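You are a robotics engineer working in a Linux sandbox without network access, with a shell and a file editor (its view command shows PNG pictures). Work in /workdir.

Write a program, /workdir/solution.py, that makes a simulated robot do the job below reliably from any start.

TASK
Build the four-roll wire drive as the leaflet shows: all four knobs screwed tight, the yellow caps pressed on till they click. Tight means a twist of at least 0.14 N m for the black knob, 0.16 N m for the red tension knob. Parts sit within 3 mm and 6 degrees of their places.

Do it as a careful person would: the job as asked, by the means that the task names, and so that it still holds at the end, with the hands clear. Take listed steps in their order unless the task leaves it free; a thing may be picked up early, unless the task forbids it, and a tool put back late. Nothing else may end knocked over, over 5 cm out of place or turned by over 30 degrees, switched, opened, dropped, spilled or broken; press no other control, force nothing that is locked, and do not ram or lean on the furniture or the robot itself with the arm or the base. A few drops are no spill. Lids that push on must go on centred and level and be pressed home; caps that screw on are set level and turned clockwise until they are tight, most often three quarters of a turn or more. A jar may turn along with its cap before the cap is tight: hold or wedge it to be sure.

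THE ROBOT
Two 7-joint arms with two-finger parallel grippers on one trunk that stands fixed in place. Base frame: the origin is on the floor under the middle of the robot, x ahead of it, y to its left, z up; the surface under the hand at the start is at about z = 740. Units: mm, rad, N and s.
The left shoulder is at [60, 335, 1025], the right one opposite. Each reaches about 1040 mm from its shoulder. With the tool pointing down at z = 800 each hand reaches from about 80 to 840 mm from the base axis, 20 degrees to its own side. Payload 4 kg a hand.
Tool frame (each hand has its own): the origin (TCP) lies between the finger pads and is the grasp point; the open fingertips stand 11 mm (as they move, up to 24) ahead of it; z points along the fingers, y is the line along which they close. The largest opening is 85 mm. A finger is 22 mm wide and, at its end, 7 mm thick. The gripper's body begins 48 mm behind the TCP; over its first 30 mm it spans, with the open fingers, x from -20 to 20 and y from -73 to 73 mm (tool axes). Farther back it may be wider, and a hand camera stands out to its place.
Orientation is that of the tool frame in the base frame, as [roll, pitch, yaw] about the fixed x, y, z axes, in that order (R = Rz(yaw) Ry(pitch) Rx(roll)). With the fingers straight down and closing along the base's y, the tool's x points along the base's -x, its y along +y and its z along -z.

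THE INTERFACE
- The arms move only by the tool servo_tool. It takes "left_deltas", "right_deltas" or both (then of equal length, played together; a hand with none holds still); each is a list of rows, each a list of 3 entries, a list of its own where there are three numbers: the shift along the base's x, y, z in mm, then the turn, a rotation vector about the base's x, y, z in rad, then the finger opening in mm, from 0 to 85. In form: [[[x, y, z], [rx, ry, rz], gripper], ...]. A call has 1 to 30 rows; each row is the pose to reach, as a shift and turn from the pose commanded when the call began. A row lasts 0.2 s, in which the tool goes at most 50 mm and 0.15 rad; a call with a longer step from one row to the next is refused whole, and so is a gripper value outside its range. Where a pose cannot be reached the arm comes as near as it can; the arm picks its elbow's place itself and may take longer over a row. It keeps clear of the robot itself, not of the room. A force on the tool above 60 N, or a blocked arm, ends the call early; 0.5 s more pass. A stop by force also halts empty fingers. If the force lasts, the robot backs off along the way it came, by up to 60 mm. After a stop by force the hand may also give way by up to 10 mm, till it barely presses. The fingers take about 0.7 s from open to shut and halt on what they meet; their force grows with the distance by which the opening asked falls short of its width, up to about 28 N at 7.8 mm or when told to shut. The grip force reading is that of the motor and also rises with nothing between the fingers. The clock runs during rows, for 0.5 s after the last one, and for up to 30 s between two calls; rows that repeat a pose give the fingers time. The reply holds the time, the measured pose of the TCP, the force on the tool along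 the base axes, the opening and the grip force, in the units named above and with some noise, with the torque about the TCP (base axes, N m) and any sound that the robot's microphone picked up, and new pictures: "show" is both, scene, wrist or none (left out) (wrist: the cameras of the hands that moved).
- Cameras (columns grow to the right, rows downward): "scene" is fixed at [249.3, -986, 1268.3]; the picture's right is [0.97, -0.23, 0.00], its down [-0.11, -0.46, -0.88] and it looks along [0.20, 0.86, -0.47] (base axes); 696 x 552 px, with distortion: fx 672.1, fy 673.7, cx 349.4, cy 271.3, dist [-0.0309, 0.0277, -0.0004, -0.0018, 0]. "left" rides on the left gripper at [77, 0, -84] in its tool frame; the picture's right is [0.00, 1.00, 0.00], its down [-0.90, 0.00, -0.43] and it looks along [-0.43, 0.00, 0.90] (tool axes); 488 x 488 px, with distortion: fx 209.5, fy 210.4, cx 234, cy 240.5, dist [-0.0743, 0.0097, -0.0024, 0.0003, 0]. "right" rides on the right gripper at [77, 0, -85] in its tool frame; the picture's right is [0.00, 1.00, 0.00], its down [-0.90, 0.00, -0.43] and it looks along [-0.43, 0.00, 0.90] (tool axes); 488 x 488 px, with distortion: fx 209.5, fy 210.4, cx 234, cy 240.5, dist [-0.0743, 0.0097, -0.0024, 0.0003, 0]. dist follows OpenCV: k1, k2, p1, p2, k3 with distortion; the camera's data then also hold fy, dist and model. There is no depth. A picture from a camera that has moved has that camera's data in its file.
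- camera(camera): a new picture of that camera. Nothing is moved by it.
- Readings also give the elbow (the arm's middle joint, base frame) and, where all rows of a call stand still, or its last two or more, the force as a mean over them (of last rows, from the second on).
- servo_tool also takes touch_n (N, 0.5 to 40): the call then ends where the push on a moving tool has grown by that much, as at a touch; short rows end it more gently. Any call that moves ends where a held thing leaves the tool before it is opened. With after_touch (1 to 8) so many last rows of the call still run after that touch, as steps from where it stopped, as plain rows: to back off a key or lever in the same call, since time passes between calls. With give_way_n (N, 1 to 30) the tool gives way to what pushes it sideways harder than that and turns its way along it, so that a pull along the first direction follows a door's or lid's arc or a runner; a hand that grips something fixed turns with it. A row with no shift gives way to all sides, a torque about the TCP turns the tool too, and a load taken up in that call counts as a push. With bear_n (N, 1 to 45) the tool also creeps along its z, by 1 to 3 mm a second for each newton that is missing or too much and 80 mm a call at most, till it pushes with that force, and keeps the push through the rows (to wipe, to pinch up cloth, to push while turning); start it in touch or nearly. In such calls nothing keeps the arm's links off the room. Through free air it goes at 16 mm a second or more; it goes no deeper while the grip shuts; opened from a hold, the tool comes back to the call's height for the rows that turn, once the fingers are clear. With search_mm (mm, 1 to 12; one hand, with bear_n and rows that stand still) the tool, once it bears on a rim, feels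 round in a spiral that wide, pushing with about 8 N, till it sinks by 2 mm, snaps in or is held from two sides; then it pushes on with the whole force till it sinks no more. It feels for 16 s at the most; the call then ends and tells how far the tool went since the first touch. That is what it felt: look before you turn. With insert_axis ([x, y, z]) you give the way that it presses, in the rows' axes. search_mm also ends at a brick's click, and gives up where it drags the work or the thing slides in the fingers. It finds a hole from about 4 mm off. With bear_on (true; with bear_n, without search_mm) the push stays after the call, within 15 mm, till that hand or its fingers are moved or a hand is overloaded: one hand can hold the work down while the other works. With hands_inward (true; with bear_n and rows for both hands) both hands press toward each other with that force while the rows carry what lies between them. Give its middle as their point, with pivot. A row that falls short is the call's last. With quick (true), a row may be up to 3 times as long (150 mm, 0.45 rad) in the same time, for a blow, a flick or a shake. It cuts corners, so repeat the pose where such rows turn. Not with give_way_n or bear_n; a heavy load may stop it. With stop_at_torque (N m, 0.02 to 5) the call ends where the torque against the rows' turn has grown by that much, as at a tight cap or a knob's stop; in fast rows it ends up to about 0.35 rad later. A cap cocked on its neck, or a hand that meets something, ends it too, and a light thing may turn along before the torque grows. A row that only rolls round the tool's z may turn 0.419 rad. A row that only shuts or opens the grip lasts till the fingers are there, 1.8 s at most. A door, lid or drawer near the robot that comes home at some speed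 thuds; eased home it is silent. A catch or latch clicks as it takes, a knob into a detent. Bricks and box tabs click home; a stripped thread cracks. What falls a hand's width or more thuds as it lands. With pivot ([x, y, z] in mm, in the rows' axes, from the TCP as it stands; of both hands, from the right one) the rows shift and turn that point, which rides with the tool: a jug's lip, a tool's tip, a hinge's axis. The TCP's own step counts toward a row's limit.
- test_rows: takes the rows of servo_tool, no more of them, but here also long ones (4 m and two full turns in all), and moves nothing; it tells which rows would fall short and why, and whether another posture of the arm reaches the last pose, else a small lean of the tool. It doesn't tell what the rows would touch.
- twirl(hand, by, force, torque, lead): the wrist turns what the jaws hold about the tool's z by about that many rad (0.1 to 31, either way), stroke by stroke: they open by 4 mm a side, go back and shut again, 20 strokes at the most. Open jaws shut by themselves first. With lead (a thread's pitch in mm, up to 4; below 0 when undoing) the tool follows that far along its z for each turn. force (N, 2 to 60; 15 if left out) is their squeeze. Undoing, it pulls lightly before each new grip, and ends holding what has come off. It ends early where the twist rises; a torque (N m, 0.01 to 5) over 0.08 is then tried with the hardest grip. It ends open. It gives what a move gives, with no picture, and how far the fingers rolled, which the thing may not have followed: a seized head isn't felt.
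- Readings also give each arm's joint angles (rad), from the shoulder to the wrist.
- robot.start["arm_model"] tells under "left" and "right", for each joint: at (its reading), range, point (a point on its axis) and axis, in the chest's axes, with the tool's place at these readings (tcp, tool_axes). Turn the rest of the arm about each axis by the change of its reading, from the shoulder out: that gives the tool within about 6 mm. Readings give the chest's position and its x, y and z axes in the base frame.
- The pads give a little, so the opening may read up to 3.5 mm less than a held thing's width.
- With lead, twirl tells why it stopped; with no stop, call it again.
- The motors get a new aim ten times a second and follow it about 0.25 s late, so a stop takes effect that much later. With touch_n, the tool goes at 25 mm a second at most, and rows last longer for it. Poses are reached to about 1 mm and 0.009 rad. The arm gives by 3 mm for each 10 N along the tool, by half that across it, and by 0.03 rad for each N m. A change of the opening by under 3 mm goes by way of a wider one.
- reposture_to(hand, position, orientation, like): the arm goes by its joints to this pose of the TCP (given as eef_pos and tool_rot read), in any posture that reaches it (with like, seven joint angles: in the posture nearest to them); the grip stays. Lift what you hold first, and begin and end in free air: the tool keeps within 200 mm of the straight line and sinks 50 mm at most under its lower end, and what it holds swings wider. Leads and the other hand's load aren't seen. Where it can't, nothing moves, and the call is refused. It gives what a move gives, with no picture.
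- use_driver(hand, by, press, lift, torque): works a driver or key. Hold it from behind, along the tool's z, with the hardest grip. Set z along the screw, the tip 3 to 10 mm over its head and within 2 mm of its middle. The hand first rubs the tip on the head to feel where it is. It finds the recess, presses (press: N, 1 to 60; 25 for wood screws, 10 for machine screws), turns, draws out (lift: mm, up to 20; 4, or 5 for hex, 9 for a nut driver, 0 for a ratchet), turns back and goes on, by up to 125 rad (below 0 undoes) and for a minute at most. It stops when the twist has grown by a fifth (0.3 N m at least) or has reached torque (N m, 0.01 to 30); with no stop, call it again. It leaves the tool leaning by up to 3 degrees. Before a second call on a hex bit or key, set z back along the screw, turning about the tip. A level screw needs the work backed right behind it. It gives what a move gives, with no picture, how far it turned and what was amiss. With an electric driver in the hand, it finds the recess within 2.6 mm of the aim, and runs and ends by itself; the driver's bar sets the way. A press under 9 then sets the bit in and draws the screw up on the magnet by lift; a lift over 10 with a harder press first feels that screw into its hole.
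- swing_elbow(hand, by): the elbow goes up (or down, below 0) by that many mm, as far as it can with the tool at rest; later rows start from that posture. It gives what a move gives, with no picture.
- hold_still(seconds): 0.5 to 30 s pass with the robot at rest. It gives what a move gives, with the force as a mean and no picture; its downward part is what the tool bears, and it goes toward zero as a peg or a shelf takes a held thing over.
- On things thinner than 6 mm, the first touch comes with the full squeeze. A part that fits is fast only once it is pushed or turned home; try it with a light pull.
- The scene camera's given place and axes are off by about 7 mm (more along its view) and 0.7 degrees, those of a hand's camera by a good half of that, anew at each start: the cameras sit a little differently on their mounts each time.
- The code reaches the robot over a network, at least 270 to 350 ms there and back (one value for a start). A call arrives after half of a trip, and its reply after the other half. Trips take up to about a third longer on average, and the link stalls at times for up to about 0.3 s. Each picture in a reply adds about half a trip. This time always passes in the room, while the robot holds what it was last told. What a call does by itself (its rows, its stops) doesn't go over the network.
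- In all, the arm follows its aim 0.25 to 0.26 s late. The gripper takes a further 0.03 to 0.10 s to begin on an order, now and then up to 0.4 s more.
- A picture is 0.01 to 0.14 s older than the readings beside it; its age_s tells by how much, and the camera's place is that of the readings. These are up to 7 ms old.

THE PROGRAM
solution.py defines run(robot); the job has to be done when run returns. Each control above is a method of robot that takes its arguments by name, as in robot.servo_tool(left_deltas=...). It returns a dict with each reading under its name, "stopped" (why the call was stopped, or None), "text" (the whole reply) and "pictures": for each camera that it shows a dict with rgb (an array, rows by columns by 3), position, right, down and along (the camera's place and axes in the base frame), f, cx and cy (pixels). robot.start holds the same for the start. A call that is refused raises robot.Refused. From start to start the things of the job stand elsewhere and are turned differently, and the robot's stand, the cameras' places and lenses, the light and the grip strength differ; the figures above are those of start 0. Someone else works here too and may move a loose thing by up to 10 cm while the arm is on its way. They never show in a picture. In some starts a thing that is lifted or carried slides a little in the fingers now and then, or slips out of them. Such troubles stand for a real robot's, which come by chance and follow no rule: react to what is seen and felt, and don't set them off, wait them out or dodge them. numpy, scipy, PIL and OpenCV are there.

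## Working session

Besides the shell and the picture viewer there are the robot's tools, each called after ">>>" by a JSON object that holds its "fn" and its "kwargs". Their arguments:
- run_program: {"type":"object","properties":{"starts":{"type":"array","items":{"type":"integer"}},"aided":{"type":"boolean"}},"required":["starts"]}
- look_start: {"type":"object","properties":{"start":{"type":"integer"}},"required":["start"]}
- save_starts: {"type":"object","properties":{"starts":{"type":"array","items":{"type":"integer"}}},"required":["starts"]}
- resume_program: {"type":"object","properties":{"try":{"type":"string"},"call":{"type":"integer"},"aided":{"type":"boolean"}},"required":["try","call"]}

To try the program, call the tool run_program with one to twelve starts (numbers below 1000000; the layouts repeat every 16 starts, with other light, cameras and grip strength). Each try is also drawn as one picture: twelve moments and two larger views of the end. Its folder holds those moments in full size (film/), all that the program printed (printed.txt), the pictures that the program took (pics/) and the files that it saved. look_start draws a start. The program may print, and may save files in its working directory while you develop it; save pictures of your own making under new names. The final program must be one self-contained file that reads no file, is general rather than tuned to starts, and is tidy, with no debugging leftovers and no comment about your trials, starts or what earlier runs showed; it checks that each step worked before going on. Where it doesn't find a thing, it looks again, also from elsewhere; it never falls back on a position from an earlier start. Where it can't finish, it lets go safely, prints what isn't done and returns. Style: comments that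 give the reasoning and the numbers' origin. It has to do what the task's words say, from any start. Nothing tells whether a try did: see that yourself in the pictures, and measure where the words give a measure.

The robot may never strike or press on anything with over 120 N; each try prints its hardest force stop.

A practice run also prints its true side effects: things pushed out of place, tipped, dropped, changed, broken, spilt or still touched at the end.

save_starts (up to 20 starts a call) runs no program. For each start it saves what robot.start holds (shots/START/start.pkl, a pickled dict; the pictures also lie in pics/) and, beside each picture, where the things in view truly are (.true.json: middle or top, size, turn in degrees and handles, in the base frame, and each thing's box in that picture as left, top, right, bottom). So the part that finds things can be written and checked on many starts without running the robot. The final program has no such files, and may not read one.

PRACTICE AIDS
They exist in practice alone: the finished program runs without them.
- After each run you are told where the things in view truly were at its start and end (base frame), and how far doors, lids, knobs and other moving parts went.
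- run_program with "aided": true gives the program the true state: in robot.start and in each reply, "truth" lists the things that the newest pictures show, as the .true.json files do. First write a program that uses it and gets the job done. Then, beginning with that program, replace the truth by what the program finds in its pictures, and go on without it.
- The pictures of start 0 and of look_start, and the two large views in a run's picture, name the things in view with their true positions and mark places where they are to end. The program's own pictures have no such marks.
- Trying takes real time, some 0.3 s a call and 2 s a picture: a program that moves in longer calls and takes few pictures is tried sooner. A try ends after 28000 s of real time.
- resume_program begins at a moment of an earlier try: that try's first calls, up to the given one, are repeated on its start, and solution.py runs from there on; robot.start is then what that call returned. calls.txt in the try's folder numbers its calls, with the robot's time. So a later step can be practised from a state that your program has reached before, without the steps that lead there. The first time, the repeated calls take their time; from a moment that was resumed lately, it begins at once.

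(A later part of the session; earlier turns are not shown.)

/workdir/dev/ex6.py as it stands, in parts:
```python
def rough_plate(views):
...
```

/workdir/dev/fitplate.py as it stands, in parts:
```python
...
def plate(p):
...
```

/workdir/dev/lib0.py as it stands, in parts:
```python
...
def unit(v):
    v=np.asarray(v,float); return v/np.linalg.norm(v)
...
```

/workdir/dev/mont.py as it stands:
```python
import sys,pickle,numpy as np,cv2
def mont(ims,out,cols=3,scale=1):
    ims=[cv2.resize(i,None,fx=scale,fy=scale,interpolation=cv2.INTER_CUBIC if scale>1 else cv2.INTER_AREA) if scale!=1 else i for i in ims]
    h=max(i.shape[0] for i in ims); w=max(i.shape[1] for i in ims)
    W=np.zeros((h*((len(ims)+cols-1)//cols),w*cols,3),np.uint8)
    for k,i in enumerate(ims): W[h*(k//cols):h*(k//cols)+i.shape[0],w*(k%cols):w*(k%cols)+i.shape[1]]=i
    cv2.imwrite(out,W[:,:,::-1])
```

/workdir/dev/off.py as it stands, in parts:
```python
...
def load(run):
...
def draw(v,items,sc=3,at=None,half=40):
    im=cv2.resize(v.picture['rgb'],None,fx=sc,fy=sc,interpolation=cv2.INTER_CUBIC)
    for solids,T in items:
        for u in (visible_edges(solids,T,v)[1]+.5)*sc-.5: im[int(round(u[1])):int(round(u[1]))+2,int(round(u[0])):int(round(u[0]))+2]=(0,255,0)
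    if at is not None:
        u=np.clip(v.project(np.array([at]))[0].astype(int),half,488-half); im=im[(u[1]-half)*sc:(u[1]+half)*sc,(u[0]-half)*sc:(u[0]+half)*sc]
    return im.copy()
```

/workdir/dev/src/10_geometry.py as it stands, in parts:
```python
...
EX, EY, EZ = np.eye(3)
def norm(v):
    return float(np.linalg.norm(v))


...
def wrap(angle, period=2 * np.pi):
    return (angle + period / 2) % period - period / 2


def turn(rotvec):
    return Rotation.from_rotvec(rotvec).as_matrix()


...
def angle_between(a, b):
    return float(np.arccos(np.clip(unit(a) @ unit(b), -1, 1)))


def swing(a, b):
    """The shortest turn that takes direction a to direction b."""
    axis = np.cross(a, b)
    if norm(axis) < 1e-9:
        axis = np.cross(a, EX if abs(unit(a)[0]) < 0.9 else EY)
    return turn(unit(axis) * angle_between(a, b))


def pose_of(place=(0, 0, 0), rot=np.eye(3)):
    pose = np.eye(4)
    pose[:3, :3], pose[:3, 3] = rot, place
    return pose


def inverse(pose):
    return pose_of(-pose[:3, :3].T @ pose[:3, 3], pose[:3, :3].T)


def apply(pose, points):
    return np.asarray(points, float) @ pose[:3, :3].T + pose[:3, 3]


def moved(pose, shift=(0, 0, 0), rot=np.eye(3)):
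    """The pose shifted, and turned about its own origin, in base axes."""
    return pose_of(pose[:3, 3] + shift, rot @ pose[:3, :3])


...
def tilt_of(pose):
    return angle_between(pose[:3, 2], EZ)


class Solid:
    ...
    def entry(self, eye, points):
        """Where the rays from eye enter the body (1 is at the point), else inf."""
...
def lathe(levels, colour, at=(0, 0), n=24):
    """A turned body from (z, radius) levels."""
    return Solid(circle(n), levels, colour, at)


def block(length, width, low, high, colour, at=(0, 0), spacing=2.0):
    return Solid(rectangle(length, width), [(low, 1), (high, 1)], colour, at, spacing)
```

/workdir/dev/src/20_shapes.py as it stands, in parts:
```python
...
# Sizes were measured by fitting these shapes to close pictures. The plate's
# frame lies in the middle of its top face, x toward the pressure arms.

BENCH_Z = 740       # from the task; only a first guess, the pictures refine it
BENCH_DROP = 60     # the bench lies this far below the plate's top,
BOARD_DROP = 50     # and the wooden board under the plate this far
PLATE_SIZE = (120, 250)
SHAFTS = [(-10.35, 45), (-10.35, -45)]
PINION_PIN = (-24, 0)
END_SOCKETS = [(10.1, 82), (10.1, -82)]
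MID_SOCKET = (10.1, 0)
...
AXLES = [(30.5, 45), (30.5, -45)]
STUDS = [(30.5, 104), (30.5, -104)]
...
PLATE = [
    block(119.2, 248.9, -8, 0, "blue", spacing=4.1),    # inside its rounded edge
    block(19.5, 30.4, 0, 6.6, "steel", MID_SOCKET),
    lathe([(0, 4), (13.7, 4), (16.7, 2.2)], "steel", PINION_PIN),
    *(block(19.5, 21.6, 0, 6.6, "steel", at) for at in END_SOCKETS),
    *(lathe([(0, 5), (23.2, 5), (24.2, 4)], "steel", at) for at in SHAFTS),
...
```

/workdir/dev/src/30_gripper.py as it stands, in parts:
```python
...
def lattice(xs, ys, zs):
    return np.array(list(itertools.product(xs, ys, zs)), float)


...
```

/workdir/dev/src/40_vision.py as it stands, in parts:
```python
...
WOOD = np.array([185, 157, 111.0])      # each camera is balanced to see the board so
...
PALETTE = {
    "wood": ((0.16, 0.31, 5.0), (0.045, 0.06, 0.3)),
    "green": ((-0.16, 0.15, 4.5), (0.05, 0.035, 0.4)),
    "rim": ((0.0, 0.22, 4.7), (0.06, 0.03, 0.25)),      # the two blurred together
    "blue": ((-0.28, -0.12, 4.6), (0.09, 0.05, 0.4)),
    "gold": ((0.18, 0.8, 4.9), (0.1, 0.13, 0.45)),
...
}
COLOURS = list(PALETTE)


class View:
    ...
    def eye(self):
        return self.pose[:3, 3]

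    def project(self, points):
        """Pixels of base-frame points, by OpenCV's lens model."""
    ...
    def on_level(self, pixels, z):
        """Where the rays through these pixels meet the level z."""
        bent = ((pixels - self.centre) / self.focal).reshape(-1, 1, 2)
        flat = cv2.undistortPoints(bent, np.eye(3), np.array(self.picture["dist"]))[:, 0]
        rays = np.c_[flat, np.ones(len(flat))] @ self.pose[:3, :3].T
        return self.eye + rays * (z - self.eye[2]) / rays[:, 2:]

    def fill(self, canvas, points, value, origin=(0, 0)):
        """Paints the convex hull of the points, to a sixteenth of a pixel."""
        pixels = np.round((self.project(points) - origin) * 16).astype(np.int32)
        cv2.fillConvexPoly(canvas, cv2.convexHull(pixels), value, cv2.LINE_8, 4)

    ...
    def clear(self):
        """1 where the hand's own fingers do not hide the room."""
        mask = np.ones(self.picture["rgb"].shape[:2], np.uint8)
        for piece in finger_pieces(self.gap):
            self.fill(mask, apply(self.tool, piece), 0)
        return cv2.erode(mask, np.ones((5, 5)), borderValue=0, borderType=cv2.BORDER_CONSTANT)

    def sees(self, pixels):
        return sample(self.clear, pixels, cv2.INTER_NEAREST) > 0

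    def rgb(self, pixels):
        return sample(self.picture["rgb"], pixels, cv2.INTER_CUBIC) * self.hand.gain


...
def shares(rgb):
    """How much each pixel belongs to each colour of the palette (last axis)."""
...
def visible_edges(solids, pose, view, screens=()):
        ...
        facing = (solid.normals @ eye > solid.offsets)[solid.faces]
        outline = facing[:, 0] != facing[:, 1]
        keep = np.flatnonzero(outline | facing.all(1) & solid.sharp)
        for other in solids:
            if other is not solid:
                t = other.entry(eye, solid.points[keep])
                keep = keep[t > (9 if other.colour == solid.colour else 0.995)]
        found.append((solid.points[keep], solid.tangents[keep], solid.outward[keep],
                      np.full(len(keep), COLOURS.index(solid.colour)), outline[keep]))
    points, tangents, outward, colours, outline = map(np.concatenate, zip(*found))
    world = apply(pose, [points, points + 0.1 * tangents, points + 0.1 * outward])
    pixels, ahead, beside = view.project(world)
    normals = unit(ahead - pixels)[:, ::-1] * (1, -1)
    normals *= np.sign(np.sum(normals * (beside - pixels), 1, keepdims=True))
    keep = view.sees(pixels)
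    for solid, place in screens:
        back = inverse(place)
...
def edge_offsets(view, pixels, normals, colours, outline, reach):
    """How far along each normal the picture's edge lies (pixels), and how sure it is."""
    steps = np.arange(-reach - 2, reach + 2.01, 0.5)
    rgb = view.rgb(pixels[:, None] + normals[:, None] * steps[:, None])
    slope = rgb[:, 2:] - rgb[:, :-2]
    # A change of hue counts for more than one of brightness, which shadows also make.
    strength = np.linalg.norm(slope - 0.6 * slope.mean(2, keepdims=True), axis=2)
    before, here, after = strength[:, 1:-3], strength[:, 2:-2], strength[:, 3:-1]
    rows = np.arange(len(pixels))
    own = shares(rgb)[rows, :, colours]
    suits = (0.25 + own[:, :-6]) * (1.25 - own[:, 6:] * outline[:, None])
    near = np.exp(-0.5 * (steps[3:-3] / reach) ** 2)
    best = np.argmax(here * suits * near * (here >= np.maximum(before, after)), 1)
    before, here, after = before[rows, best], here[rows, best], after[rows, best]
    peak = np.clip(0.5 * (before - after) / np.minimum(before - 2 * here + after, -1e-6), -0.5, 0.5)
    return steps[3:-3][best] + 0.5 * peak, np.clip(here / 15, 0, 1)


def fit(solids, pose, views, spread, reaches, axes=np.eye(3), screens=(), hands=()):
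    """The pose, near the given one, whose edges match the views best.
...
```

```bash
cd /workdir/dev && cat > t_mos.py <<'EOF'
from off import *
log=lambda *a:None
exec(open('ex6.py').read().split('def run')[0])
ims=[];M=[]
for s in range(12):
    hands,views,truth=load(f'007_start{s}')
    c=rough_plate(views[:2]); vs=views[:10]
    P=fit(PLATE[:1],pose_of(c),vs,[20,20,20,0,0,.1],[14,10,7],hands=hands)
    P=fit(PLATE,P,vs,[20,20,20,0,0,.1],[5,3,2,2],hands=hands)
    spots=apply(P,lattice(np.arange(-170,120,20),np.r_[np.arange(-350,-170,20),np.arange(180,360,20)],[-50]))
    for h in hands:
        px=[v.rgb(u[v.sees(u)]) for v in views[6:] if v.hand is h for u in [v.project(spots)] if v.sees(u).any()]
        h.gain=WOOD/np.median(np.vstack(px),0)
        print(s,h.gain,[(WOOD/np.median(p,0)/h.gain).round(2).tolist() for p in px])
    X,Y=np.meshgrid(np.arange(-300,400,1.),np.arange(-600,650,1.),indexing='ij')
    G=apply(P,np.stack([X,Y,X*0-49.6],-1)); best=np.full(X.shape,1e9); out=np.zeros(X.shape+(3,),np.uint8)
    for v in views[2:]:
        u=v.project(G); ok=v.sees(u); d=np.linalg.norm(G[...,:2]-v.eye[:2],axis=2); m=ok&(d<best); best[m]=d[m]; out[m]=np.clip(v.rgb(u),0,255)[m]
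    ims.append(out); M.append((P,[(h.mount,h.gain) for h in hands]))
pickle.dump((ims,M),open('mos.pkl','wb'))
mont(ims,'../pics/a.png',3,0.5)
EOF
python3 t_mos.py
```

```text
0 [0.97 0.94 0.91] [[1.02, 1.02, 1.03], [1.03, 1.04, 1.02], [0.98, 0.98, 0.96], [1.04, 1.06, 1.05], [0.96, 0.95, 0.94]]
0 [0.99 1.   0.96] [[1.01, 1.02, 1.03], [0.95, 0.94, 0.94], [1.01, 0.99, 1.0], [0.97, 0.97, 0.98], [1.06, 1.08, 1.09]]
1 [0.88 0.87 0.87] [[0.95, 0.98, 0.98], [1.04, 1.08, 1.09], [0.96, 0.95, 0.93], [1.04, 1.06, 1.05], [0.94, 0.94, 0.95]]
1 [0.91 0.9  0.9 ] [[1.01, 1.02, 1.02], [1.0, 0.99, 0.98], [1.0, 1.0, 0.99], [0.99, 0.99, 0.98], [1.0, 1.02, 1.03]]
2 [0.89 0.84 0.76] [[0.93, 0.93, 0.95], [0.99, 1.01, 1.02], [1.03, 1.03, 1.02], [1.01, 1.01, 1.04], [1.01, 1.01, 1.01]]
2 [0.97 0.96 0.9 ] [[1.05, 1.04, 1.05], [0.97, 0.95, 0.94], [0.99, 0.99, 0.98], [0.98, 0.99, 0.99], [1.02, 1.02, 1.03]]
3 [1.19 1.15 1.07] [[0.97, 0.97, 0.99], [1.03, 1.02, 1.02], [1.0, 1.0, 0.99], [0.98, 0.99, 1.01], [0.96, 0.98, 0.98]]
3 [1.11 1.09 1.02] [[0.97, 0.98, 0.98], [0.99, 0.99, 0.98], [0.95, 0.96, 0.94], [1.04, 1.05, 1.06], [1.06, 1.07, 1.09]]
4 [0.88 0.88 0.9 ] [[0.96, 0.97, 0.99], [1.01, 1.02, 1.02], [1.0, 1.0, 0.98], [1.0, 1.01, 1.02], [1.01, 1.01, 1.0]]
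4 [0.9  0.89 0.86] [[1.04, 1.04, 1.05], [0.99, 0.98, 0.96], [0.99, 0.99, 1.0], [1.04, 1.06, 1.08], [0.97, 0.99, 1.01]]
5 [0.94 0.92 0.89] [[0.97, 0.96, 0.95], [1.01, 1.01, 1.03], [1.09, 1.07, 1.07], [0.99, 0.99, 1.01], [0.94, 0.92, 0.92]]
5 [1.04 1.   0.96] [[1.03, 1.05, 1.05], [0.98, 0.97, 0.97], [1.04, 1.04, 1.05], [0.93, 0.93, 0.94], [0.98, 0.99, 1.0]]
6 [1.13 1.14 1.16] [[0.93, 0.93, 0.93], [0.99, 1.0, 1.01], [1.06, 1.04, 1.04], [1.01, 0.99, 1.02], [1.03, 1.01, 1.01]]
6 [1.07 1.1  1.16] [[0.99, 1.0, 1.01], [1.01, 1.01, 1.0], [0.99, 0.99, 0.97], [0.96, 0.95, 0.94], [1.01, 1.02, 1.04]]
7 [1.06 1.04 1.04] [[1.06, 1.07, 1.07], [1.02, 1.03, 1.03], [0.95, 0.94, 0.93], [1.01, 1.02, 1.04], [0.93, 0.93, 0.92]]
7 [0.93 0.88 0.84] [[0.99, 0.98, 1.0], [0.97, 0.95, 0.95], [1.0, 0.99, 0.97], [1.11, 1.13, 1.14], [0.97, 0.98, 0.99]]
8 [0.98 1.01 1.03] [[0.98, 0.98, 1.0], [0.99, 1.0, 1.0], [0.97, 0.96, 0.95], [1.08, 1.09, 1.11], [0.99, 0.99, 0.97]]
8 [0.93 0.94 0.96] [[1.0, 1.01, 1.02], [0.95, 0.94, 0.92], [1.05, 1.06, 1.04], [1.09, 1.11, 1.14], [1.01, 1.01, 1.03]]
9 [0.99 1.04 0.95] [[0.99, 1.0, 1.01], [1.02, 1.01, 1.01], [0.97, 0.96, 0.94], [0.95, 0.95, 0.98], [1.05, 1.04, 1.04]]
9 [1.08 1.11 1.09] [[0.95, 0.95, 0.95], [1.01, 1.01, 0.99], [1.07, 1.07, 1.06], [0.99, 1.0, 0.99], [0.99, 1.01, 1.01]]
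10 [1.05 1.04 0.98] [[0.99, 1.0, 1.01], [1.04, 1.03, 1.03], [0.92, 0.9, 0.89], [1.03, 1.03, 1.04], [0.98, 0.97, 0.98]]
10 [0.99 0.98 0.95] [[1.0, 1.01, 0.99], [0.94, 0.94, 0.92], [0.99, 1.0, 0.98], [1.04, 1.07, 1.05], [1.04, 1.07, 1.07]]
11 [1.1  1.13 1.12] [[1.05, 1.05, 1.06], [1.01, 1.01, 1.02], [0.93, 0.92, 0.92], [1.07, 1.08, 1.13], [0.85, 0.85, 0.85]]
11 [1.03 1.02 0.99] [[1.05, 1.05, 1.04], [0.91, 0.91, 0.89], [0.93, 0.93, 0.92], [1.08, 1.11, 1.1], [1.04, 1.05, 1.07]]
```

View /workdir/pics/a.png

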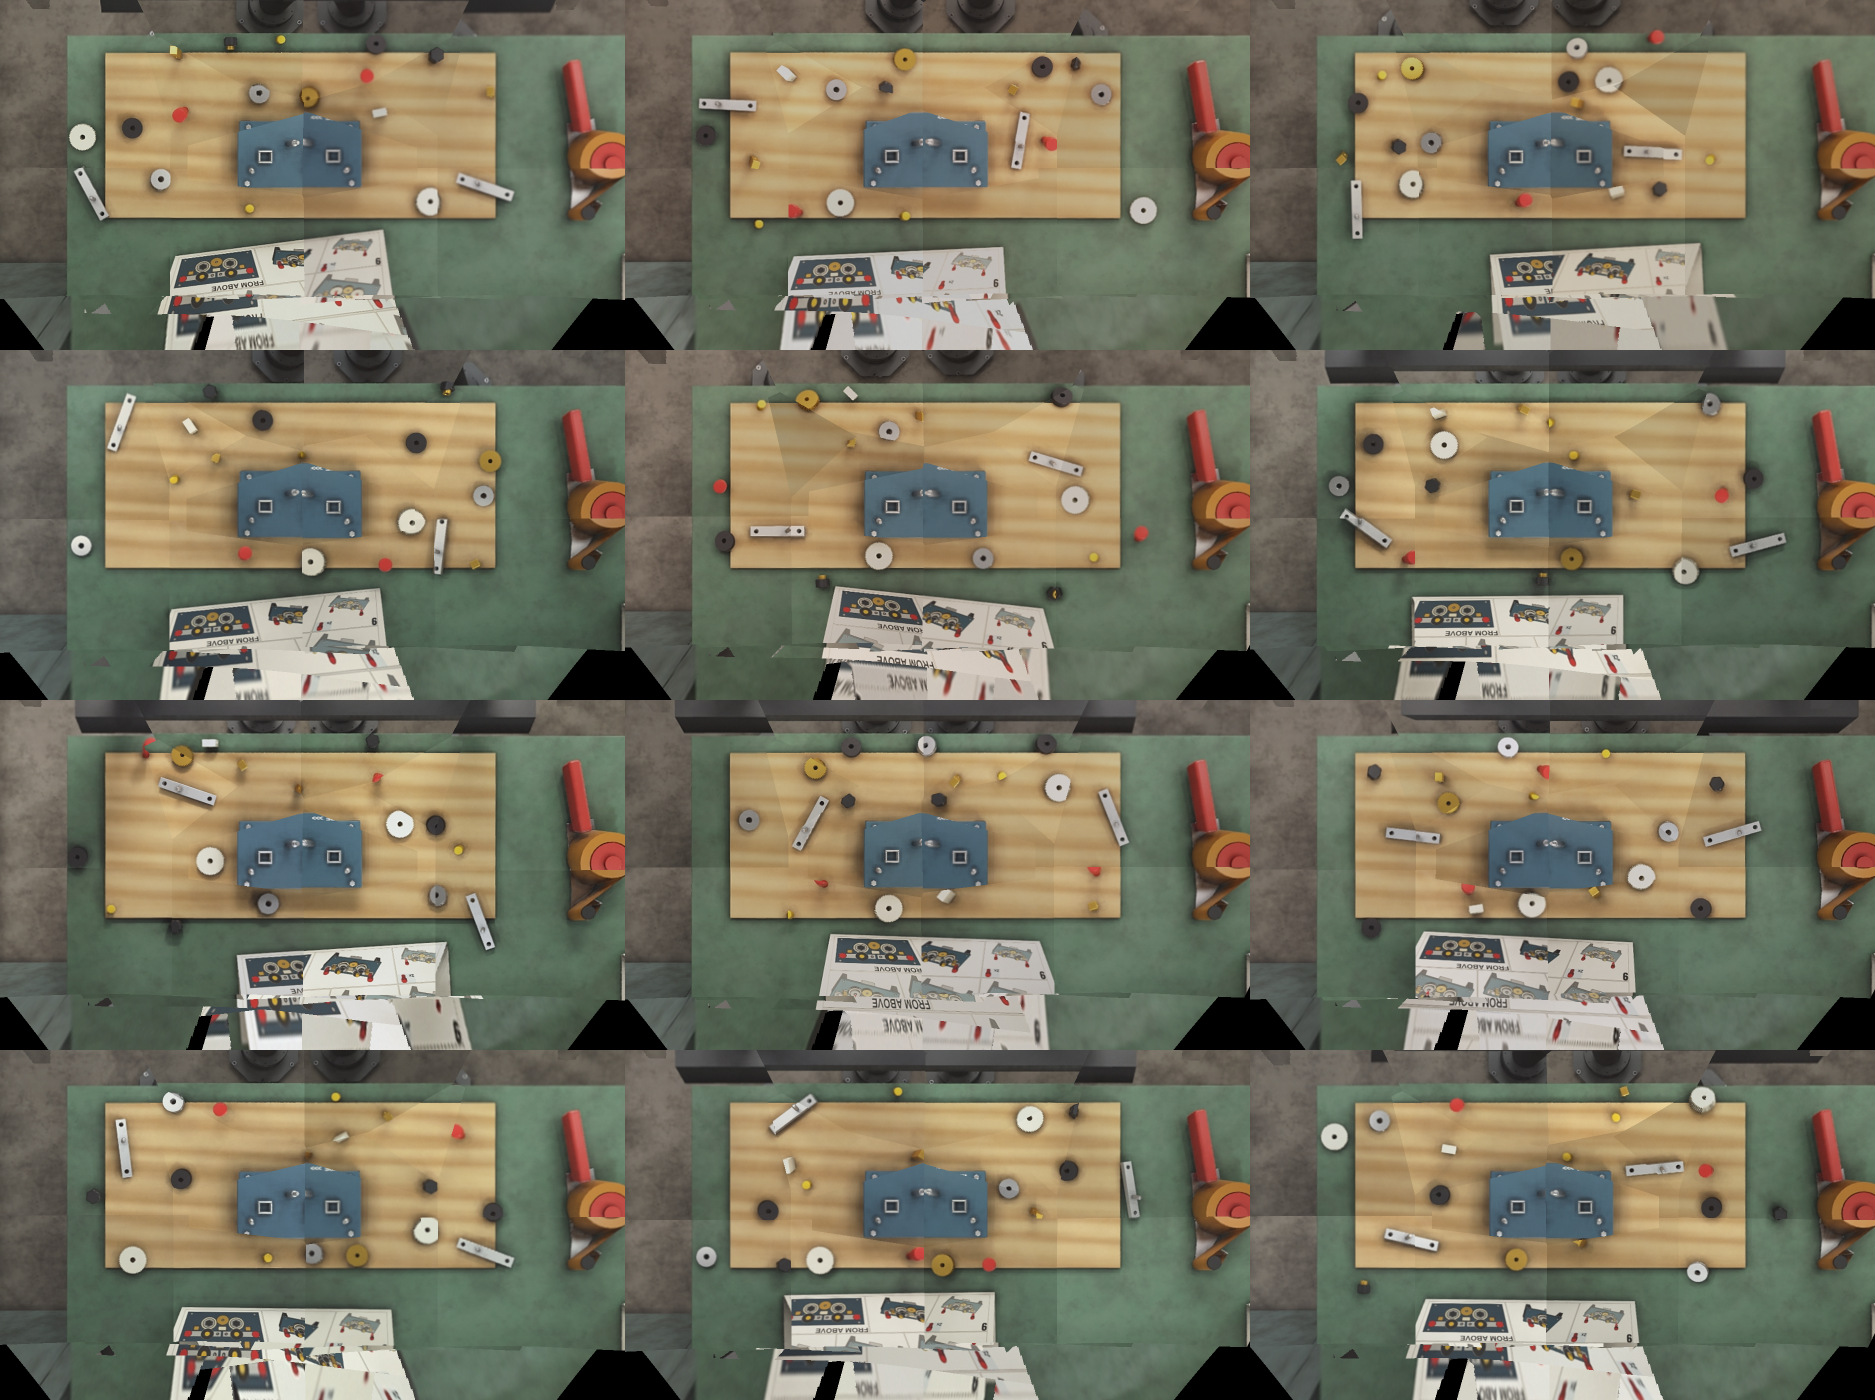

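```bash
cd /workdir/dev && cat >> src/20_shapes.py <<'EOF'
def hole(radius, z, at=(0, 0)):
    """The mouth of a hole, as a thin patch on a face."""
    return lathe([(z - 0.1, radius), (z + 0.1, radius)], "hole", at, 16)


def disc(radius, bore, colour):
    return [lathe([(0, radius), (12, radius)], colour, n=48), hole(bore, 12)]


def seats(places, z, yaw=0.0):
    return [pose_of((x, y, z), turn(EZ * np.copysign(yaw, y))) for x, y in places]


@dataclass(eq=False)
class Kind:
    """A kind of part. Its frame lies in the middle of its foot; the pads close along y."""
    name: str
    solids: list
    seats: list         # where parts of this kind end, in the plate's frame
    entry: float        # how far over its seat it first meets its pin or socket
    width: float        # between the pads
    band: tuple         # from the fingertips up to its top: the heights that the pads touch
    headings: tuple     # of the camera over the seat, at which the fingers miss the neighbours
    sides: int = 0      # how many ways there are to grip it; 0 if it is round
    two_sided: bool = False     # either end may be up
    clicks: bool = False
    twist: float = 0.0          # N m, from the task

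    @cached_property
    def corners(self):
        return np.vstack([solid.corners for solid in self.solids if solid.colour != "hole"])

    @cached_property
    def middle(self):
        return EZ * self.corners[:, 2].max() / 2


QUARTER = np.pi / 2
ACROSS, ALONG = (QUARTER, -QUARTER), (0.0, np.pi)   # the fingers close across or along the plate

# In the order of the leaflet's steps 2 to 9.
KINDS = [
    Kind("white gear", disc(25, 5.3, "white"), seats(SHAFTS, 0),
         33.6, 50.5, (3, 12), ACROSS, two_sided=True),
    Kind("brass pinion", disc(20, 4.3, "gold"), seats([PINION_PIN], 0),
         16.7, 41, (3, 12), ACROSS, two_sided=True),
    Kind("brass wire guide", [block(15, 13, 0, 36, "gold")], seats(END_SOCKETS, 0, QUARTER),
         6.6, 13, (18, 36), ACROSS, sides=2, two_sided=True),
    Kind("white wire guide", [block(24, 13, 0, 36, "white")], seats([MID_SOCKET], 0, QUARTER),
         6.6, 13, (21, 36), ACROSS, sides=2, two_sided=True),
    Kind("pressure arm",
         [block(112, 19, 0, 12, "steel"), lathe([(12, 4), (30, 4), (33, 2.2)], "pin", (-13.5, 0)),
          hole(4.3, 12, (45.5, 0)), hole(4.3, 12, (-45.5, 0))],
         seats([(30.5, 58.5), (30.5, -58.5)], 0, QUARTER), 23.5, 19, (3, 12), ACROSS, sides=2),
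    Kind("grooved drive roll", disc(20, 5.3, "steel"), seats(SHAFTS, 12),
         21.6, 40, (3, 12), ACROSS, two_sided=True),
    Kind("black pressure roll", disc(19.6, 4.3, "black"), seats(AXLES, 12),
         21, 39, (3, 12), ALONG, two_sided=True),
    Kind("yellow cap", [lathe([(0, 8), (16, 8)], "gold"), hole(4, 0)], seats(AXLES, 24),
         9, 16, (5, 16), ACROSS + ALONG, clicks=True),
    Kind("black knob",
         [lathe([(7.2, 13.5), (9, 15.3), (22, 15.3), (24, 13.5)], "black", n=6),
          lathe([(0, 7.4), (7.2, 7.4)], "gold")],
         seats(SHAFTS, 24), 9.6, 26.5, (10, 24), (), sides=6, twist=0.14),
    Kind("red knob",
         [lathe([(28, 10.7), (29, 11.7), (45, 11.7), (46, 10.7)], "red"),
          lathe([(0, 8), (28, 8)], "red")],
         seats(STUDS, 12), 11.5, 23, (30, 46), (), twist=0.16),
]


@dataclass(eq=False)
class Part:
    kind: Kind
    pose: np.ndarray
    views: list = field(default_factory=list)   # those that show it where it lies now

    @property
    def middle(self):
        return apply(self.pose, self.kind.middle)


EOF
python3 - <<'EOF'
s=open('src/40_vision.py').read()
s=s.replace('''COLOURS = list(PALETTE)
''','''
# The colours that each surface may take on: metal mirrors its surroundings, white greys in shade.
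LOOKS = {
    surface: np.float32([colours.get(colour, 0) for colour in PALETTE])
    for surface, colours in {
        "wood": {"wood": 1, "rim": 0.5},
        "bench": {"wood": 1, "green": 1, "rim": 1},
        "blue": {"blue": 1},
        "gold": {"gold": 1},
        "red": {"red": 1},
        "white": {"white": 1, "steel": 1, "black": 0.4},
        "steel": {"white": 1, "steel": 1, "black": 0.6},
        "pin": {"white": 0.6, "steel": 1, "black": 1},
        "black": {"black": 1, "steel": 0.4},
        "hole": dict.fromkeys(PALETTE, 0.7),
    }.items()}
''')
s=s.replace("np.full(len(keep), COLOURS.index(solid.colour)), outline[keep]))","np.tile(LOOKS[solid.colour], (len(keep), 1)), outline[keep]))")
s=s.replace("own = shares(rgb)[rows, :, colours]","own = np.sum(shares(rgb) * colours[:, None], 2)")
s+='''def coverage(solids, pose, views, screens=()):
    """How well a shape accounts for the colours in the views.

    Gives the area (mm^2) that it explains, which ranks rival shapes, and the
    contrast (-1 to 1) between its inside and its surround, which tells
    whether it is there at all.
    """
    sums = np.full(5, 1e-6)
    for view in views:
        pixels = view.project(apply(pose, np.vstack([solid.corners for solid in solids])))
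        low, high = np.clip([pixels.min(0) - 5, pixels.max(0) + 6], 0, len(view.clear)).astype(int)
        if min(high - low) < 3:
            continue
        window = np.s_[low[1]:high[1], low[0]:high[0]]
        valid = view.clear[window].copy()
        for solid, place in screens:
            view.fill(valid, apply(place, solid.corners), 0, low)
        labels = np.zeros_like(valid)
        depths = [norm(apply(pose, solid.middle) - view.eye) for solid in solids]
        for index in np.argsort(depths)[::-1]:
            if solids[index].colour != "hole":
                view.fill(labels, apply(pose, solids[index].corners), int(index) + 1, low)
        looks = np.array([LOOKS[solid.colour] for solid in solids[:1] + solids])
        own = np.sum(shares(view.picture["rgb"][window] * view.hand.gain) * looks[labels], 2)
        away = ndimage.distance_transform_edt(labels == 0)
        inside, ring = own[(away == 0) & (valid > 0)], own[(away > 1) & (away < 4) & (valid > 0)]
        area = (depths[0] / view.focal[0]) ** 2
        sums += [np.sum(inside - 0.4) * area, inside.sum(), inside.size, ring.sum(), ring.size]
    return sums[0] / max(len(views), 1), sums[1] / sums[2] - sums[3] / sums[4]


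'''
open('src/40_vision.py','w').write(s)
EOF
cat > src/60_bench.py <<'EOF'
# ---------------------------------------------------------------- the bench

CELL = 2    # of the maps, which lie in the plate's frame
GRID = np.stack(np.meshgrid(np.arange(-320, 440, CELL), np.arange(-640, 680, CELL),
                            indexing="ij"), -1)
PLATE_BODY = block(PLATE_SIZE[0] + 4, PLATE_SIZE[1] + 4, -BOARD_DROP, 0, "blue", spacing=200)
LEAFLET_SLOPE = 2.0     # it leans back by about 30 degrees
LEAFLET_HEIGHT = 290
CLUTTER_HEIGHT = 80     # taken for all else that is larger than a part
RESTS = [turn(axis * QUARTER) for axis in (0 * EX, EX, EY, 2 * EX)]     # ways to lie


def find_plate(views):
    """The plate's rough pose from its blue top, or None if no view shows all of it."""
    z = BENCH_Z + BENCH_DROP
    found = []
    for view in views:
        r, g, b = cv2.split(cv2.GaussianBlur(np.float32(view.picture["rgb"]), (0, 0), 1) + 4)
        labels, count = ndimage.label((b > 1.28 * r) & (b > 1.05 * g) & (b > 50) & (view.clear > 0))
        if count:
            pixels = np.argwhere(labels == 1 + np.bincount(labels.ravel())[1:].argmax())[:, ::-1]
            middle, size, yaw = bounding_box(view.on_level(pixels, z)[:, :2])
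            found.append((norm(size[::-1] - PLATE_SIZE), middle, wrap(yaw + QUARTER, np.pi)))
    misfit, middle, yaw = min(found, key=lambda entry: entry[0], default=(np.inf, 0, 0))
    return pose_of((*middle, z), turn(EZ * yaw)) if misfit < 25 else None


def bounding_box(points):
    """Middle, (length, width) and direction of the smallest rectangle round the points."""
    middle, size, degrees = cv2.minAreaRect(np.float32(points))
    return np.array(middle), np.sort(size)[::-1], np.radians(degrees) + QUARTER * (size[0] < size[1])


def spanned(mask):
    """The upright rectangle that a mask fills, gaps and stray cells aside."""
    lines = []
    for axis in (1, 0):
        counts = mask.sum(axis)
        lines.append(ndimage.binary_fill_holes(counts > 0.3 * counts.max()))
    return np.outer(*lines)


def cells(points):
    index = np.round((np.asarray(points)[..., :2] - GRID[0, 0]) / CELL).astype(int)
    return tuple(np.moveaxis(np.clip(index, 0, np.array(GRID.shape[:2]) - 1), -1, 0))


class Bench:
    """The plate's pose, maps of the heights round it, and the parts."""

    def __init__(self, plate, views):
        self.plate, self.to_plate = plate, inverse(plate)
        self.screens = [(PLATE_BODY, plate)]
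        self.loose, self.fitted = [], []
        colours, _ = self.from_above(views)
        bare = colours @ LOOKS["bench"] > 0.5
        self.board = spanned(colours @ LOOKS["wood"] > 0.5)
        on_plate = np.all(np.abs(GRID) <= np.array(PLATE_SIZE) / 2, -1)
        self.ground = np.select([on_plate, self.board], [0.0, -BOARD_DROP], -BENCH_DROP)
        self.fixed = self.ground.copy()
        self.stamp(self.fixed, PLATE, plate)
        top = ndimage.binary_erosion(spanned(bare), iterations=3)
        self.add_obstacles(top & ~bare & ~self.board)
        self.open = top & (ndimage.maximum_filter(self.fixed, 3) <= -BOARD_DROP)

    def from_above(self, views):
        """The colours just over the board, where every part on board or bench has its foot.

        Views from straight above count most; the second map is their weight.
        """
        local = np.dstack([GRID, np.full(GRID.shape[:2], 2 - BOARD_DROP)])
        points = apply(self.plate, local)
        total = np.zeros(GRID.shape[:2] + (len(PALETTE),), np.float32)
        for view in views:
            pixels = view.project(points)
            steep = unit(view.eye - points)[..., 2]
            seen = view.sees(pixels) & (steep > 0.55)
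            seen[seen] = PLATE_BODY.entry(apply(self.to_plate, view.eye), local[seen]) > 1
            total[seen] += shares(view.rgb(pixels)[seen]) * steep[seen, None] ** 4
        weight = total.sum(2)
        return total / np.maximum(weight, 1e-6)[..., None], weight

    def add_obstacles(self, covered):
        """Enters all that is wider than a part; the largest such thing is the leaflet."""
        wide = ndimage.maximum_filter(ndimage.minimum_filter(covered, 60 // CELL), 60 // CELL)
        whole = ndimage.binary_propagation(wide, mask=ndimage.binary_opening(covered, iterations=3))
        labels, count = ndimage.label(whole)
        if not count:
            return
        leaflet = labels == 1 + np.bincount(labels.ravel())[1:].argmax()
        self.fixed[whole & ~leaflet] = CLUTTER_HEIGHT - BENCH_DROP
        # Medians find the line of its foot even where a part lies against it.
        columns = np.flatnonzero(leaflet.any(0))
        x, y = GRID[leaflet.argmax(0)[columns], columns].T
        apart = len(columns) // 4
        slope = np.median((x[apart:] - x[:-apart]) / (y[apart:] - y[:-apart]))
        behind = (GRID @ (1, -slope) - np.median(x - slope * y)) / np.hypot(1, slope)
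        sideways = GRID @ unit((slope, 1))
        foot = sideways[leaflet & (behind > 4) & (behind < 20)]
        under = (sideways > foot.min() - 10) & (sideways < foot.max() + 10)
        sheet = np.minimum(2 - BOARD_DROP + LEAFLET_SLOPE * behind, LEAFLET_HEIGHT - BENCH_DROP)
        self.fixed[under] = np.maximum(self.fixed, sheet)[under]
        self.foot = slope, np.median(x - slope * y), foot.min(), foot.max()

    def stamp(self, heights, solids, pose):
        """Raises a map to the top of a shape."""
        for solid in solids:
            corners = apply(self.to_plate @ pose, solid.corners)
            outline = cv2.convexHull(np.int32(np.transpose(cells(corners)[::-1])))
            left, top, width, height = cv2.boundingRect(outline)
            window = heights[top:top + height, left:left + width]
            inside = cv2.fillConvexPoly(np.zeros(window.shape, np.uint8), outline - (left, top), 1) > 0
            window[inside] = np.maximum(window[inside], corners[:, 2].max())

    def patches(self, views):
        """The feet of the things that lie about, each as its cells and their mean colour."""
        colours, weight = self.from_above(views)
        covered = (colours @ LOOKS["bench"] < 0.35) & (weight > 0.4) & self.open
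        labels, count = ndimage.label(ndimage.binary_opening(ndimage.binary_fill_holes(covered)
                                                             & self.open))
        masks = (labels == label for label in range(1, count + 1))
        return [(GRID[mask], colours[mask].mean(0)) for mask in masks if mask.sum() * CELL ** 2 > 50]

    def best_views(self, views, point, count):
        """The nearest views that show a point."""
        def shows(view):
            near = point + lattice((-8, 8), (-8, 8), (0,))
            hidden = PLATE_BODY.entry(apply(self.to_plate, view.eye), apply(self.to_plate, near)) < 1
            return view.sees(view.project(near)).all() and not hidden.any()
        return sorted(filter(shows, views), key=lambda view: norm(view.eye - point))[:count]

    def guesses(self, kind, patch):
        """The different ways in which a part of this kind could rest on a patch."""
        middle, size, yaw = bounding_box(patch)
        level = np.median(self.ground[cells(patch)])
        probes = lattice(*[(-1, 0, 1)] * 3).T
        tried = []
        for rest, eighth in itertools.product(RESTS[:3] if kind.two_sided else RESTS, range(8)):
            rot = turn(EZ * eighth * np.pi / 4) @ rest
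            corners = kind.corners @ rot.T
            low, high = corners.min(0), corners.max(0)
            pose = pose_of(-np.r_[(low + high)[:2] / 2, low[2]], rot)
            form = (apply(pose, kind.corners) @ probes).max(0)
            fits = np.all(np.abs((high - low)[:2] - size) < 7 + 0.2 * (high - low)[:2])
            if fits and not any(np.allclose(form, other, atol=0.7) for other in tried):
                tried.append(form)
                yield self.plate @ pose_of((*middle, level), turn(EZ * yaw)) @ pose

    def identify(self, patch, colour, views, kinds):
        """The part that explains a patch best, or None."""
        views = self.best_views(views, apply(self.plate, (*patch.mean(0), 10 - BOARD_DROP)), 5)
        uneven = np.ptp(self.ground[cells(patch)]) > 0
        spread = (8, 8, 4 * uneven, 0.1 * uneven, 0.1 * uneven, 0.4)
        rivals = []
        for kind in kinds:
            if colour @ LOOKS[kind.solids[0].colour] > 0.3:
                for pose in self.guesses(kind, patch):
                    pose = fit(kind.solids, pose, views[:4], spread, (5, 3, 2), screens=self.screens)
                    rivals.append((*coverage(kind.solids, pose, views, self.screens), kind, pose))
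        rivals.sort(key=lambda rival: -rival[0])
        self.rivals = rivals
        if not rivals or rivals[0][1] < 0.3:
            return None
        part = Part(*rivals[0][2:], views)
        self.measure(part)
        return part

    def measure(self, part):
        """Fits a part freely to its views, and again as lying flat if it about does."""
        solids, views = part.kind.solids, part.views
        part.pose = fit(solids, part.pose, views, (5, 5, 5, 0.2, 0.2, 0.2), (3, 2, 2, 1.5),
                        screens=self.screens)
        part.free = part.pose
        up = part.pose[2, :3]
        face = np.sign(up) * (np.abs(up) == np.abs(up).max())
        heights = part.kind.corners @ face
        sole = part.kind.corners[heights < heights.min() + 0.5]
        local = apply(self.to_plate @ part.pose, sole)
        levels = np.unique(self.ground[cells(local)])
        level = levels[np.abs(levels - local[:, 2].mean()).argmin()]
        if face[2] and np.abs(local[:, 2] - level).max() < (2 if len(levels) > 1 else 4):
            flat = moved(part.pose, rot=swing(part.pose[:3, :3] @ face, EZ))
            flat = moved(flat, part.middle - apply(flat, part.kind.middle))
            flat = moved(flat, EZ * (self.plate[2, 3] + level - apply(flat, sole[0])[2]))
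            part.pose = fit(solids, flat, views, (5, 5, 0, 0, 0, 0.2), (2, 1.5), screens=self.screens)


EOF
cat > t_det.py <<'EOF'
from off import *
ims0,M=pickle.load(open('mos.pkl','rb')); maps=[]; crops=[]; out={}
for s in map(int,sys.argv[1:]):
    hands,views,truth=load(f'007_start{s}'); P,m=M[s]; P=moved(P,EZ*0.4)
    for h,(a,b) in zip(hands,m): h.mount,h.gain=a,b
    t=time.time(); B=Bench(P,views[2:]); t1=time.time(); pt=B.patches(views[2:]); t2=time.time()
    g=GRID[B.board]; o=GRID[B.open]
    print('==',s,'board',g.min(0),g.max(0),'open',o.min(0),o.max(0),'foot',np.array(B.foot),len(pt),'patches')
    im=cv2.applyColorMap(np.uint8(np.clip((B.fixed+70)*2,0,255)),cv2.COLORMAP_JET); im[~B.open]//=2
    parts=[]; errs=[]
    for p,c in pt:
        im[cells(p)]=255
        part=B.identify(p,c,views,KINDS)
        if part is None: print('  none',p.mean(0),len(p),c); continue
        parts.append(part)
        tr=min(truth,key=lambda t:norm(t['centre']-part.middle)); e=part.middle-tr['centre']
        other=next((r for r in B.rivals if r[2] is not part.kind or (angle_between(r[3][:3,2],part.pose[:3,2])>.7) or (part.kind.name=='pressure arm' and r[3][:3,0]@part.pose[:3,0]<0)),None)
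        ey=np.degrees(wrap(np.arctan2(part.pose[1,0],part.pose[0,0])-np.radians(tr['yaw']),2*np.pi/(part.kind.sides if part.kind.name!='pressure arm' else 1))) if part.kind.sides else 0
        known=norm(e)<20; tl=np.degrees(tilt_of(part.pose))
        bad=known and (norm(e)>1.6 or abs(ey)>4 or abs(tl-tr['tilt'])>3 or tr['name'].split()[-1]!=part.kind.name.split()[-1] or tr['name'][:5]!=part.kind.name[:5]) or B.rivals[0][1]<0.55 or (other and other[0]>0.93*B.rivals[0][0] and 'arm' not in part.kind.name) or (not known and tl>0.1)
        if known: errs.append(e)
        if bad:
            print(f"  {part.kind.name:20s}",part.middle.round(),(tr['name'],e.round(1),'tilt',tr['tilt'],'dyaw',round(ey)) if known else '-','tilt %.0f'%tl,'sc %.0f %.2f'%B.rivals[0][:2],'next',other and (other[2].name,round(other[0]),round(np.degrees(tilt_of(other[3])))),len(B.rivals),len(part.views))
            crops+=[draw(v,[(part.kind.solids,part.pose)],3,part.middle,30) for v in (part.views*3)[:3]]
    print('  counts',[sum(p.kind is k for p in parts)-len(k.seats) for k in KINDS],'err',np.mean(errs,0),np.std(errs,0),'t %.1f %.1f %.1f'%(t1-t,t2-t1,time.time()-t2))
    maps.append(im); out[s]=[(KINDS.index(p.kind),p.pose) for p in parts]
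mont(maps,'../pics/a.png',3,0.7); mont(crops[:90],'../pics/b.png',9); pickle.dump(out,open('parts.pkl','wb'))
EOF
python3 t_det.py 0 4 10
```

```text
== 0 board [-194 -390] [136 672] open [-222 -460] [288 672] foot [  -0.12  179.25 -280.14  147.28] 20 patches
  none [-213.19 -139.26] 113 [0.09 0.01 0.01 0.   0.28 0.01 0.   0.04 0.55]
  black pressure roll  [273.  91. 747.] ('black pressure roll', array([-0.6, -0. , -3.5]), 'tilt', 17, 'dyaw', 0) tilt 11 sc 736 0.54 next ('black pressure roll', 639, 76) 33 5
  black knob           [299. 208. 761.] ('black knob', array([-1.5,  1.5, -1. ]), 'tilt', 0, 'dyaw', -29) tilt 13 sc 277 0.62 next ('black knob', 248, 77) 42 5
  none [ -8.06 559.92] 3664 [0.06 0.01 0.01 0.   0.19 0.48 0.04 0.09 0.13]
  red knob             [330.  72. 773.] ('red tension knob', array([-0.1,  0.4, -0.1]), 'tilt', 0, 'dyaw', 0) tilt 0 sc 953 0.94 next ('red knob', 734, 180) 2 5
  none [ -9.78 634.08] 1999 [0.05 0.   0.   0.   0.41 0.54 0.   0.   0.  ]
  brass wire guide     [371. 323. 768.] ('brass wire guide', array([-0.5,  1.7, -0.1]), 'tilt', 0, 'dyaw', -89) tilt 0 sc 325 0.82 next ('yellow cap', 240, 0) 9 5
  pressure arm         [ 573. -476.  741.] - tilt 173 sc 1981 0.85 next ('pressure arm', 1967, 13) 4 3
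  white gear           [589. 196. 758.] ('white gear', array([-0.3,  0.2,  2. ]), 'tilt', 0, 'dyaw', 0) tilt 6 sc 1300 0.86 next ('grooved drive roll', 972, 0) 10 5
  counts [0, 0, 0, 0, 0, 0, 0, 0, -1, 0] err [-0.1   0.6  -0.31] [0.5  0.48 1.09] t 0.8 0.8 9.6
== 4 board [-196 -390] [136 670] open [-222 -460] [288 672] foot [   0.11  190.63 -163.31  263.39] 20 patches
  white wire guide     [ 371. -108.  758.] ('white wire guide', array([-0.6, -0.2,  0. ]), 'tilt', 0, 'dyaw', 0) tilt 0 sc 219 0.41 next None 1 5
  yellow cap           [ 397. -290.  758.] - tilt 0 sc 277 0.91 next ('yellow cap', 267, 92) 9 5
  none [ -6.4  585.53] 6261 [0.07 0.   0.01 0.   0.31 0.5  0.03 0.02 0.05]
  pressure arm         [ 648. -255.  767.] ('pressure arm', array([-0.7,  0.3, -0.5]), 'tilt', 0, 'dyaw', -180) tilt 0 sc 1330 0.73 next ('pressure arm', 535, 180) 2 5
  red knob             [659. 466. 781.] ('red tension knob', array([ 0.5, -0.7, 17.6]), 'tilt', 0, 'dyaw', 0) tilt 174 sc 554 0.70 next ('red knob', 477, 0) 2 3
  black pressure roll  [ 667. -361.  746.] ('black pressure roll', array([-0.5, -0.1, -6. ]), 'tilt', 21, 'dyaw', 0) tilt 0 sc 736 0.74 next ('black pressure roll', 568, 78) 29 2
  yellow cap           [700. 378. 758.] ('yellow axle cap', array([-0.5, -1.1,  0. ]), 'tilt', 0, 'dyaw', 0) tilt 0 sc 239 0.86 next ('yellow cap', 223, 90) 9 5
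  yellow cap           [ 742. -166.  750.] ('black knob', array([-4.6, -0.8, -2.6]), 'tilt', 90, 'dyaw', 0) tilt 86 sc -25 0.35 next ('yellow cap', -38, 0) 5 5
  black knob           [772. 298. 752.] ('black knob', array([ 0.5, -1.1,  0. ]), 'tilt', 180, 'dyaw', 24) tilt 180 sc 165 0.58 next ('yellow cap', 18, 0) 41 4
  counts [0, 0, 0, 0, 0, 0, 0, 1, 0, 0] err [-0.54 -0.49  0.46] [1.08 0.45 4.54] t 0.9 0.9 7.6
== 10 board [-194 -390] [134 390] open [-222 -460] [284 672] foot [  -0.02  184.85 -289.8   136.46] 18 patches
  pressure arm         [ 265. -224.  766.] ('pressure arm', array([ 0.5, -0.5, -1.1]), 'tilt', 0, 'dyaw', -180) tilt 0 sc 1995 0.91 next ('pressure arm', 1645, 175) 4 5
  black knob           [260. 336. 761.] ('black knob', array([-0.6, -0.3, -0.6]), 'tilt', 0, 'dyaw', 29) tilt 0 sc 330 0.63 next ('black knob', 293, 90) 30 5
  white gear           [273. 247. 757.] ('white gear', array([0.2, 0. , 0.9]), 'tilt', 0, 'dyaw', 0) tilt 8 sc 1532 0.89 next ('grooved drive roll', 1091, 0) 8 5
  none [-124.28  664.02] 86 [0.04 0.   0.   0.   0.96 0.   0.   0.   0.  ]
  pressure arm         [416. 440. 750.] ('pressure arm', array([  3. , -15.8,  -8.6]), 'tilt', 32, 'dyaw', 180) tilt 93 sc 1721 0.59 next ('pressure arm', 687, 90) 2 5
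  none [ 113.65 -437.23] 352 [0.   0.02 0.   0.   0.   0.   0.07 0.83 0.08]
  white gear           [ 556. -169.  756.] ('white gear', array([ 0.4, -0.9,  0.4]), 'tilt', 0, 'dyaw', 0) tilt 5 sc 1340 0.89 next ('grooved drive roll', 1002, 14) 6 5
  black knob           [ 568. -249.  761.] ('black knob', array([ 1.6, -0.6, -0.6]), 'tilt', 0, 'dyaw', 29) tilt 0 sc 242 0.64 next ('black knob', 206, 89) 42 5
  red knob             [565. 170. 772.] ('red tension knob', array([ 0.3, -0.6, -0.6]), 'tilt', 0, 'dyaw', 0) tilt 0 sc 848 0.96 next ('red knob', 738, 177) 2 5
  counts [0, 0, 0, -1, 0, -1, 0, 0, 0, 0] err [ 0.56 -1.53 -1.06] [0.81 3.96 2.16] t 0.9 0.9 8.5
```

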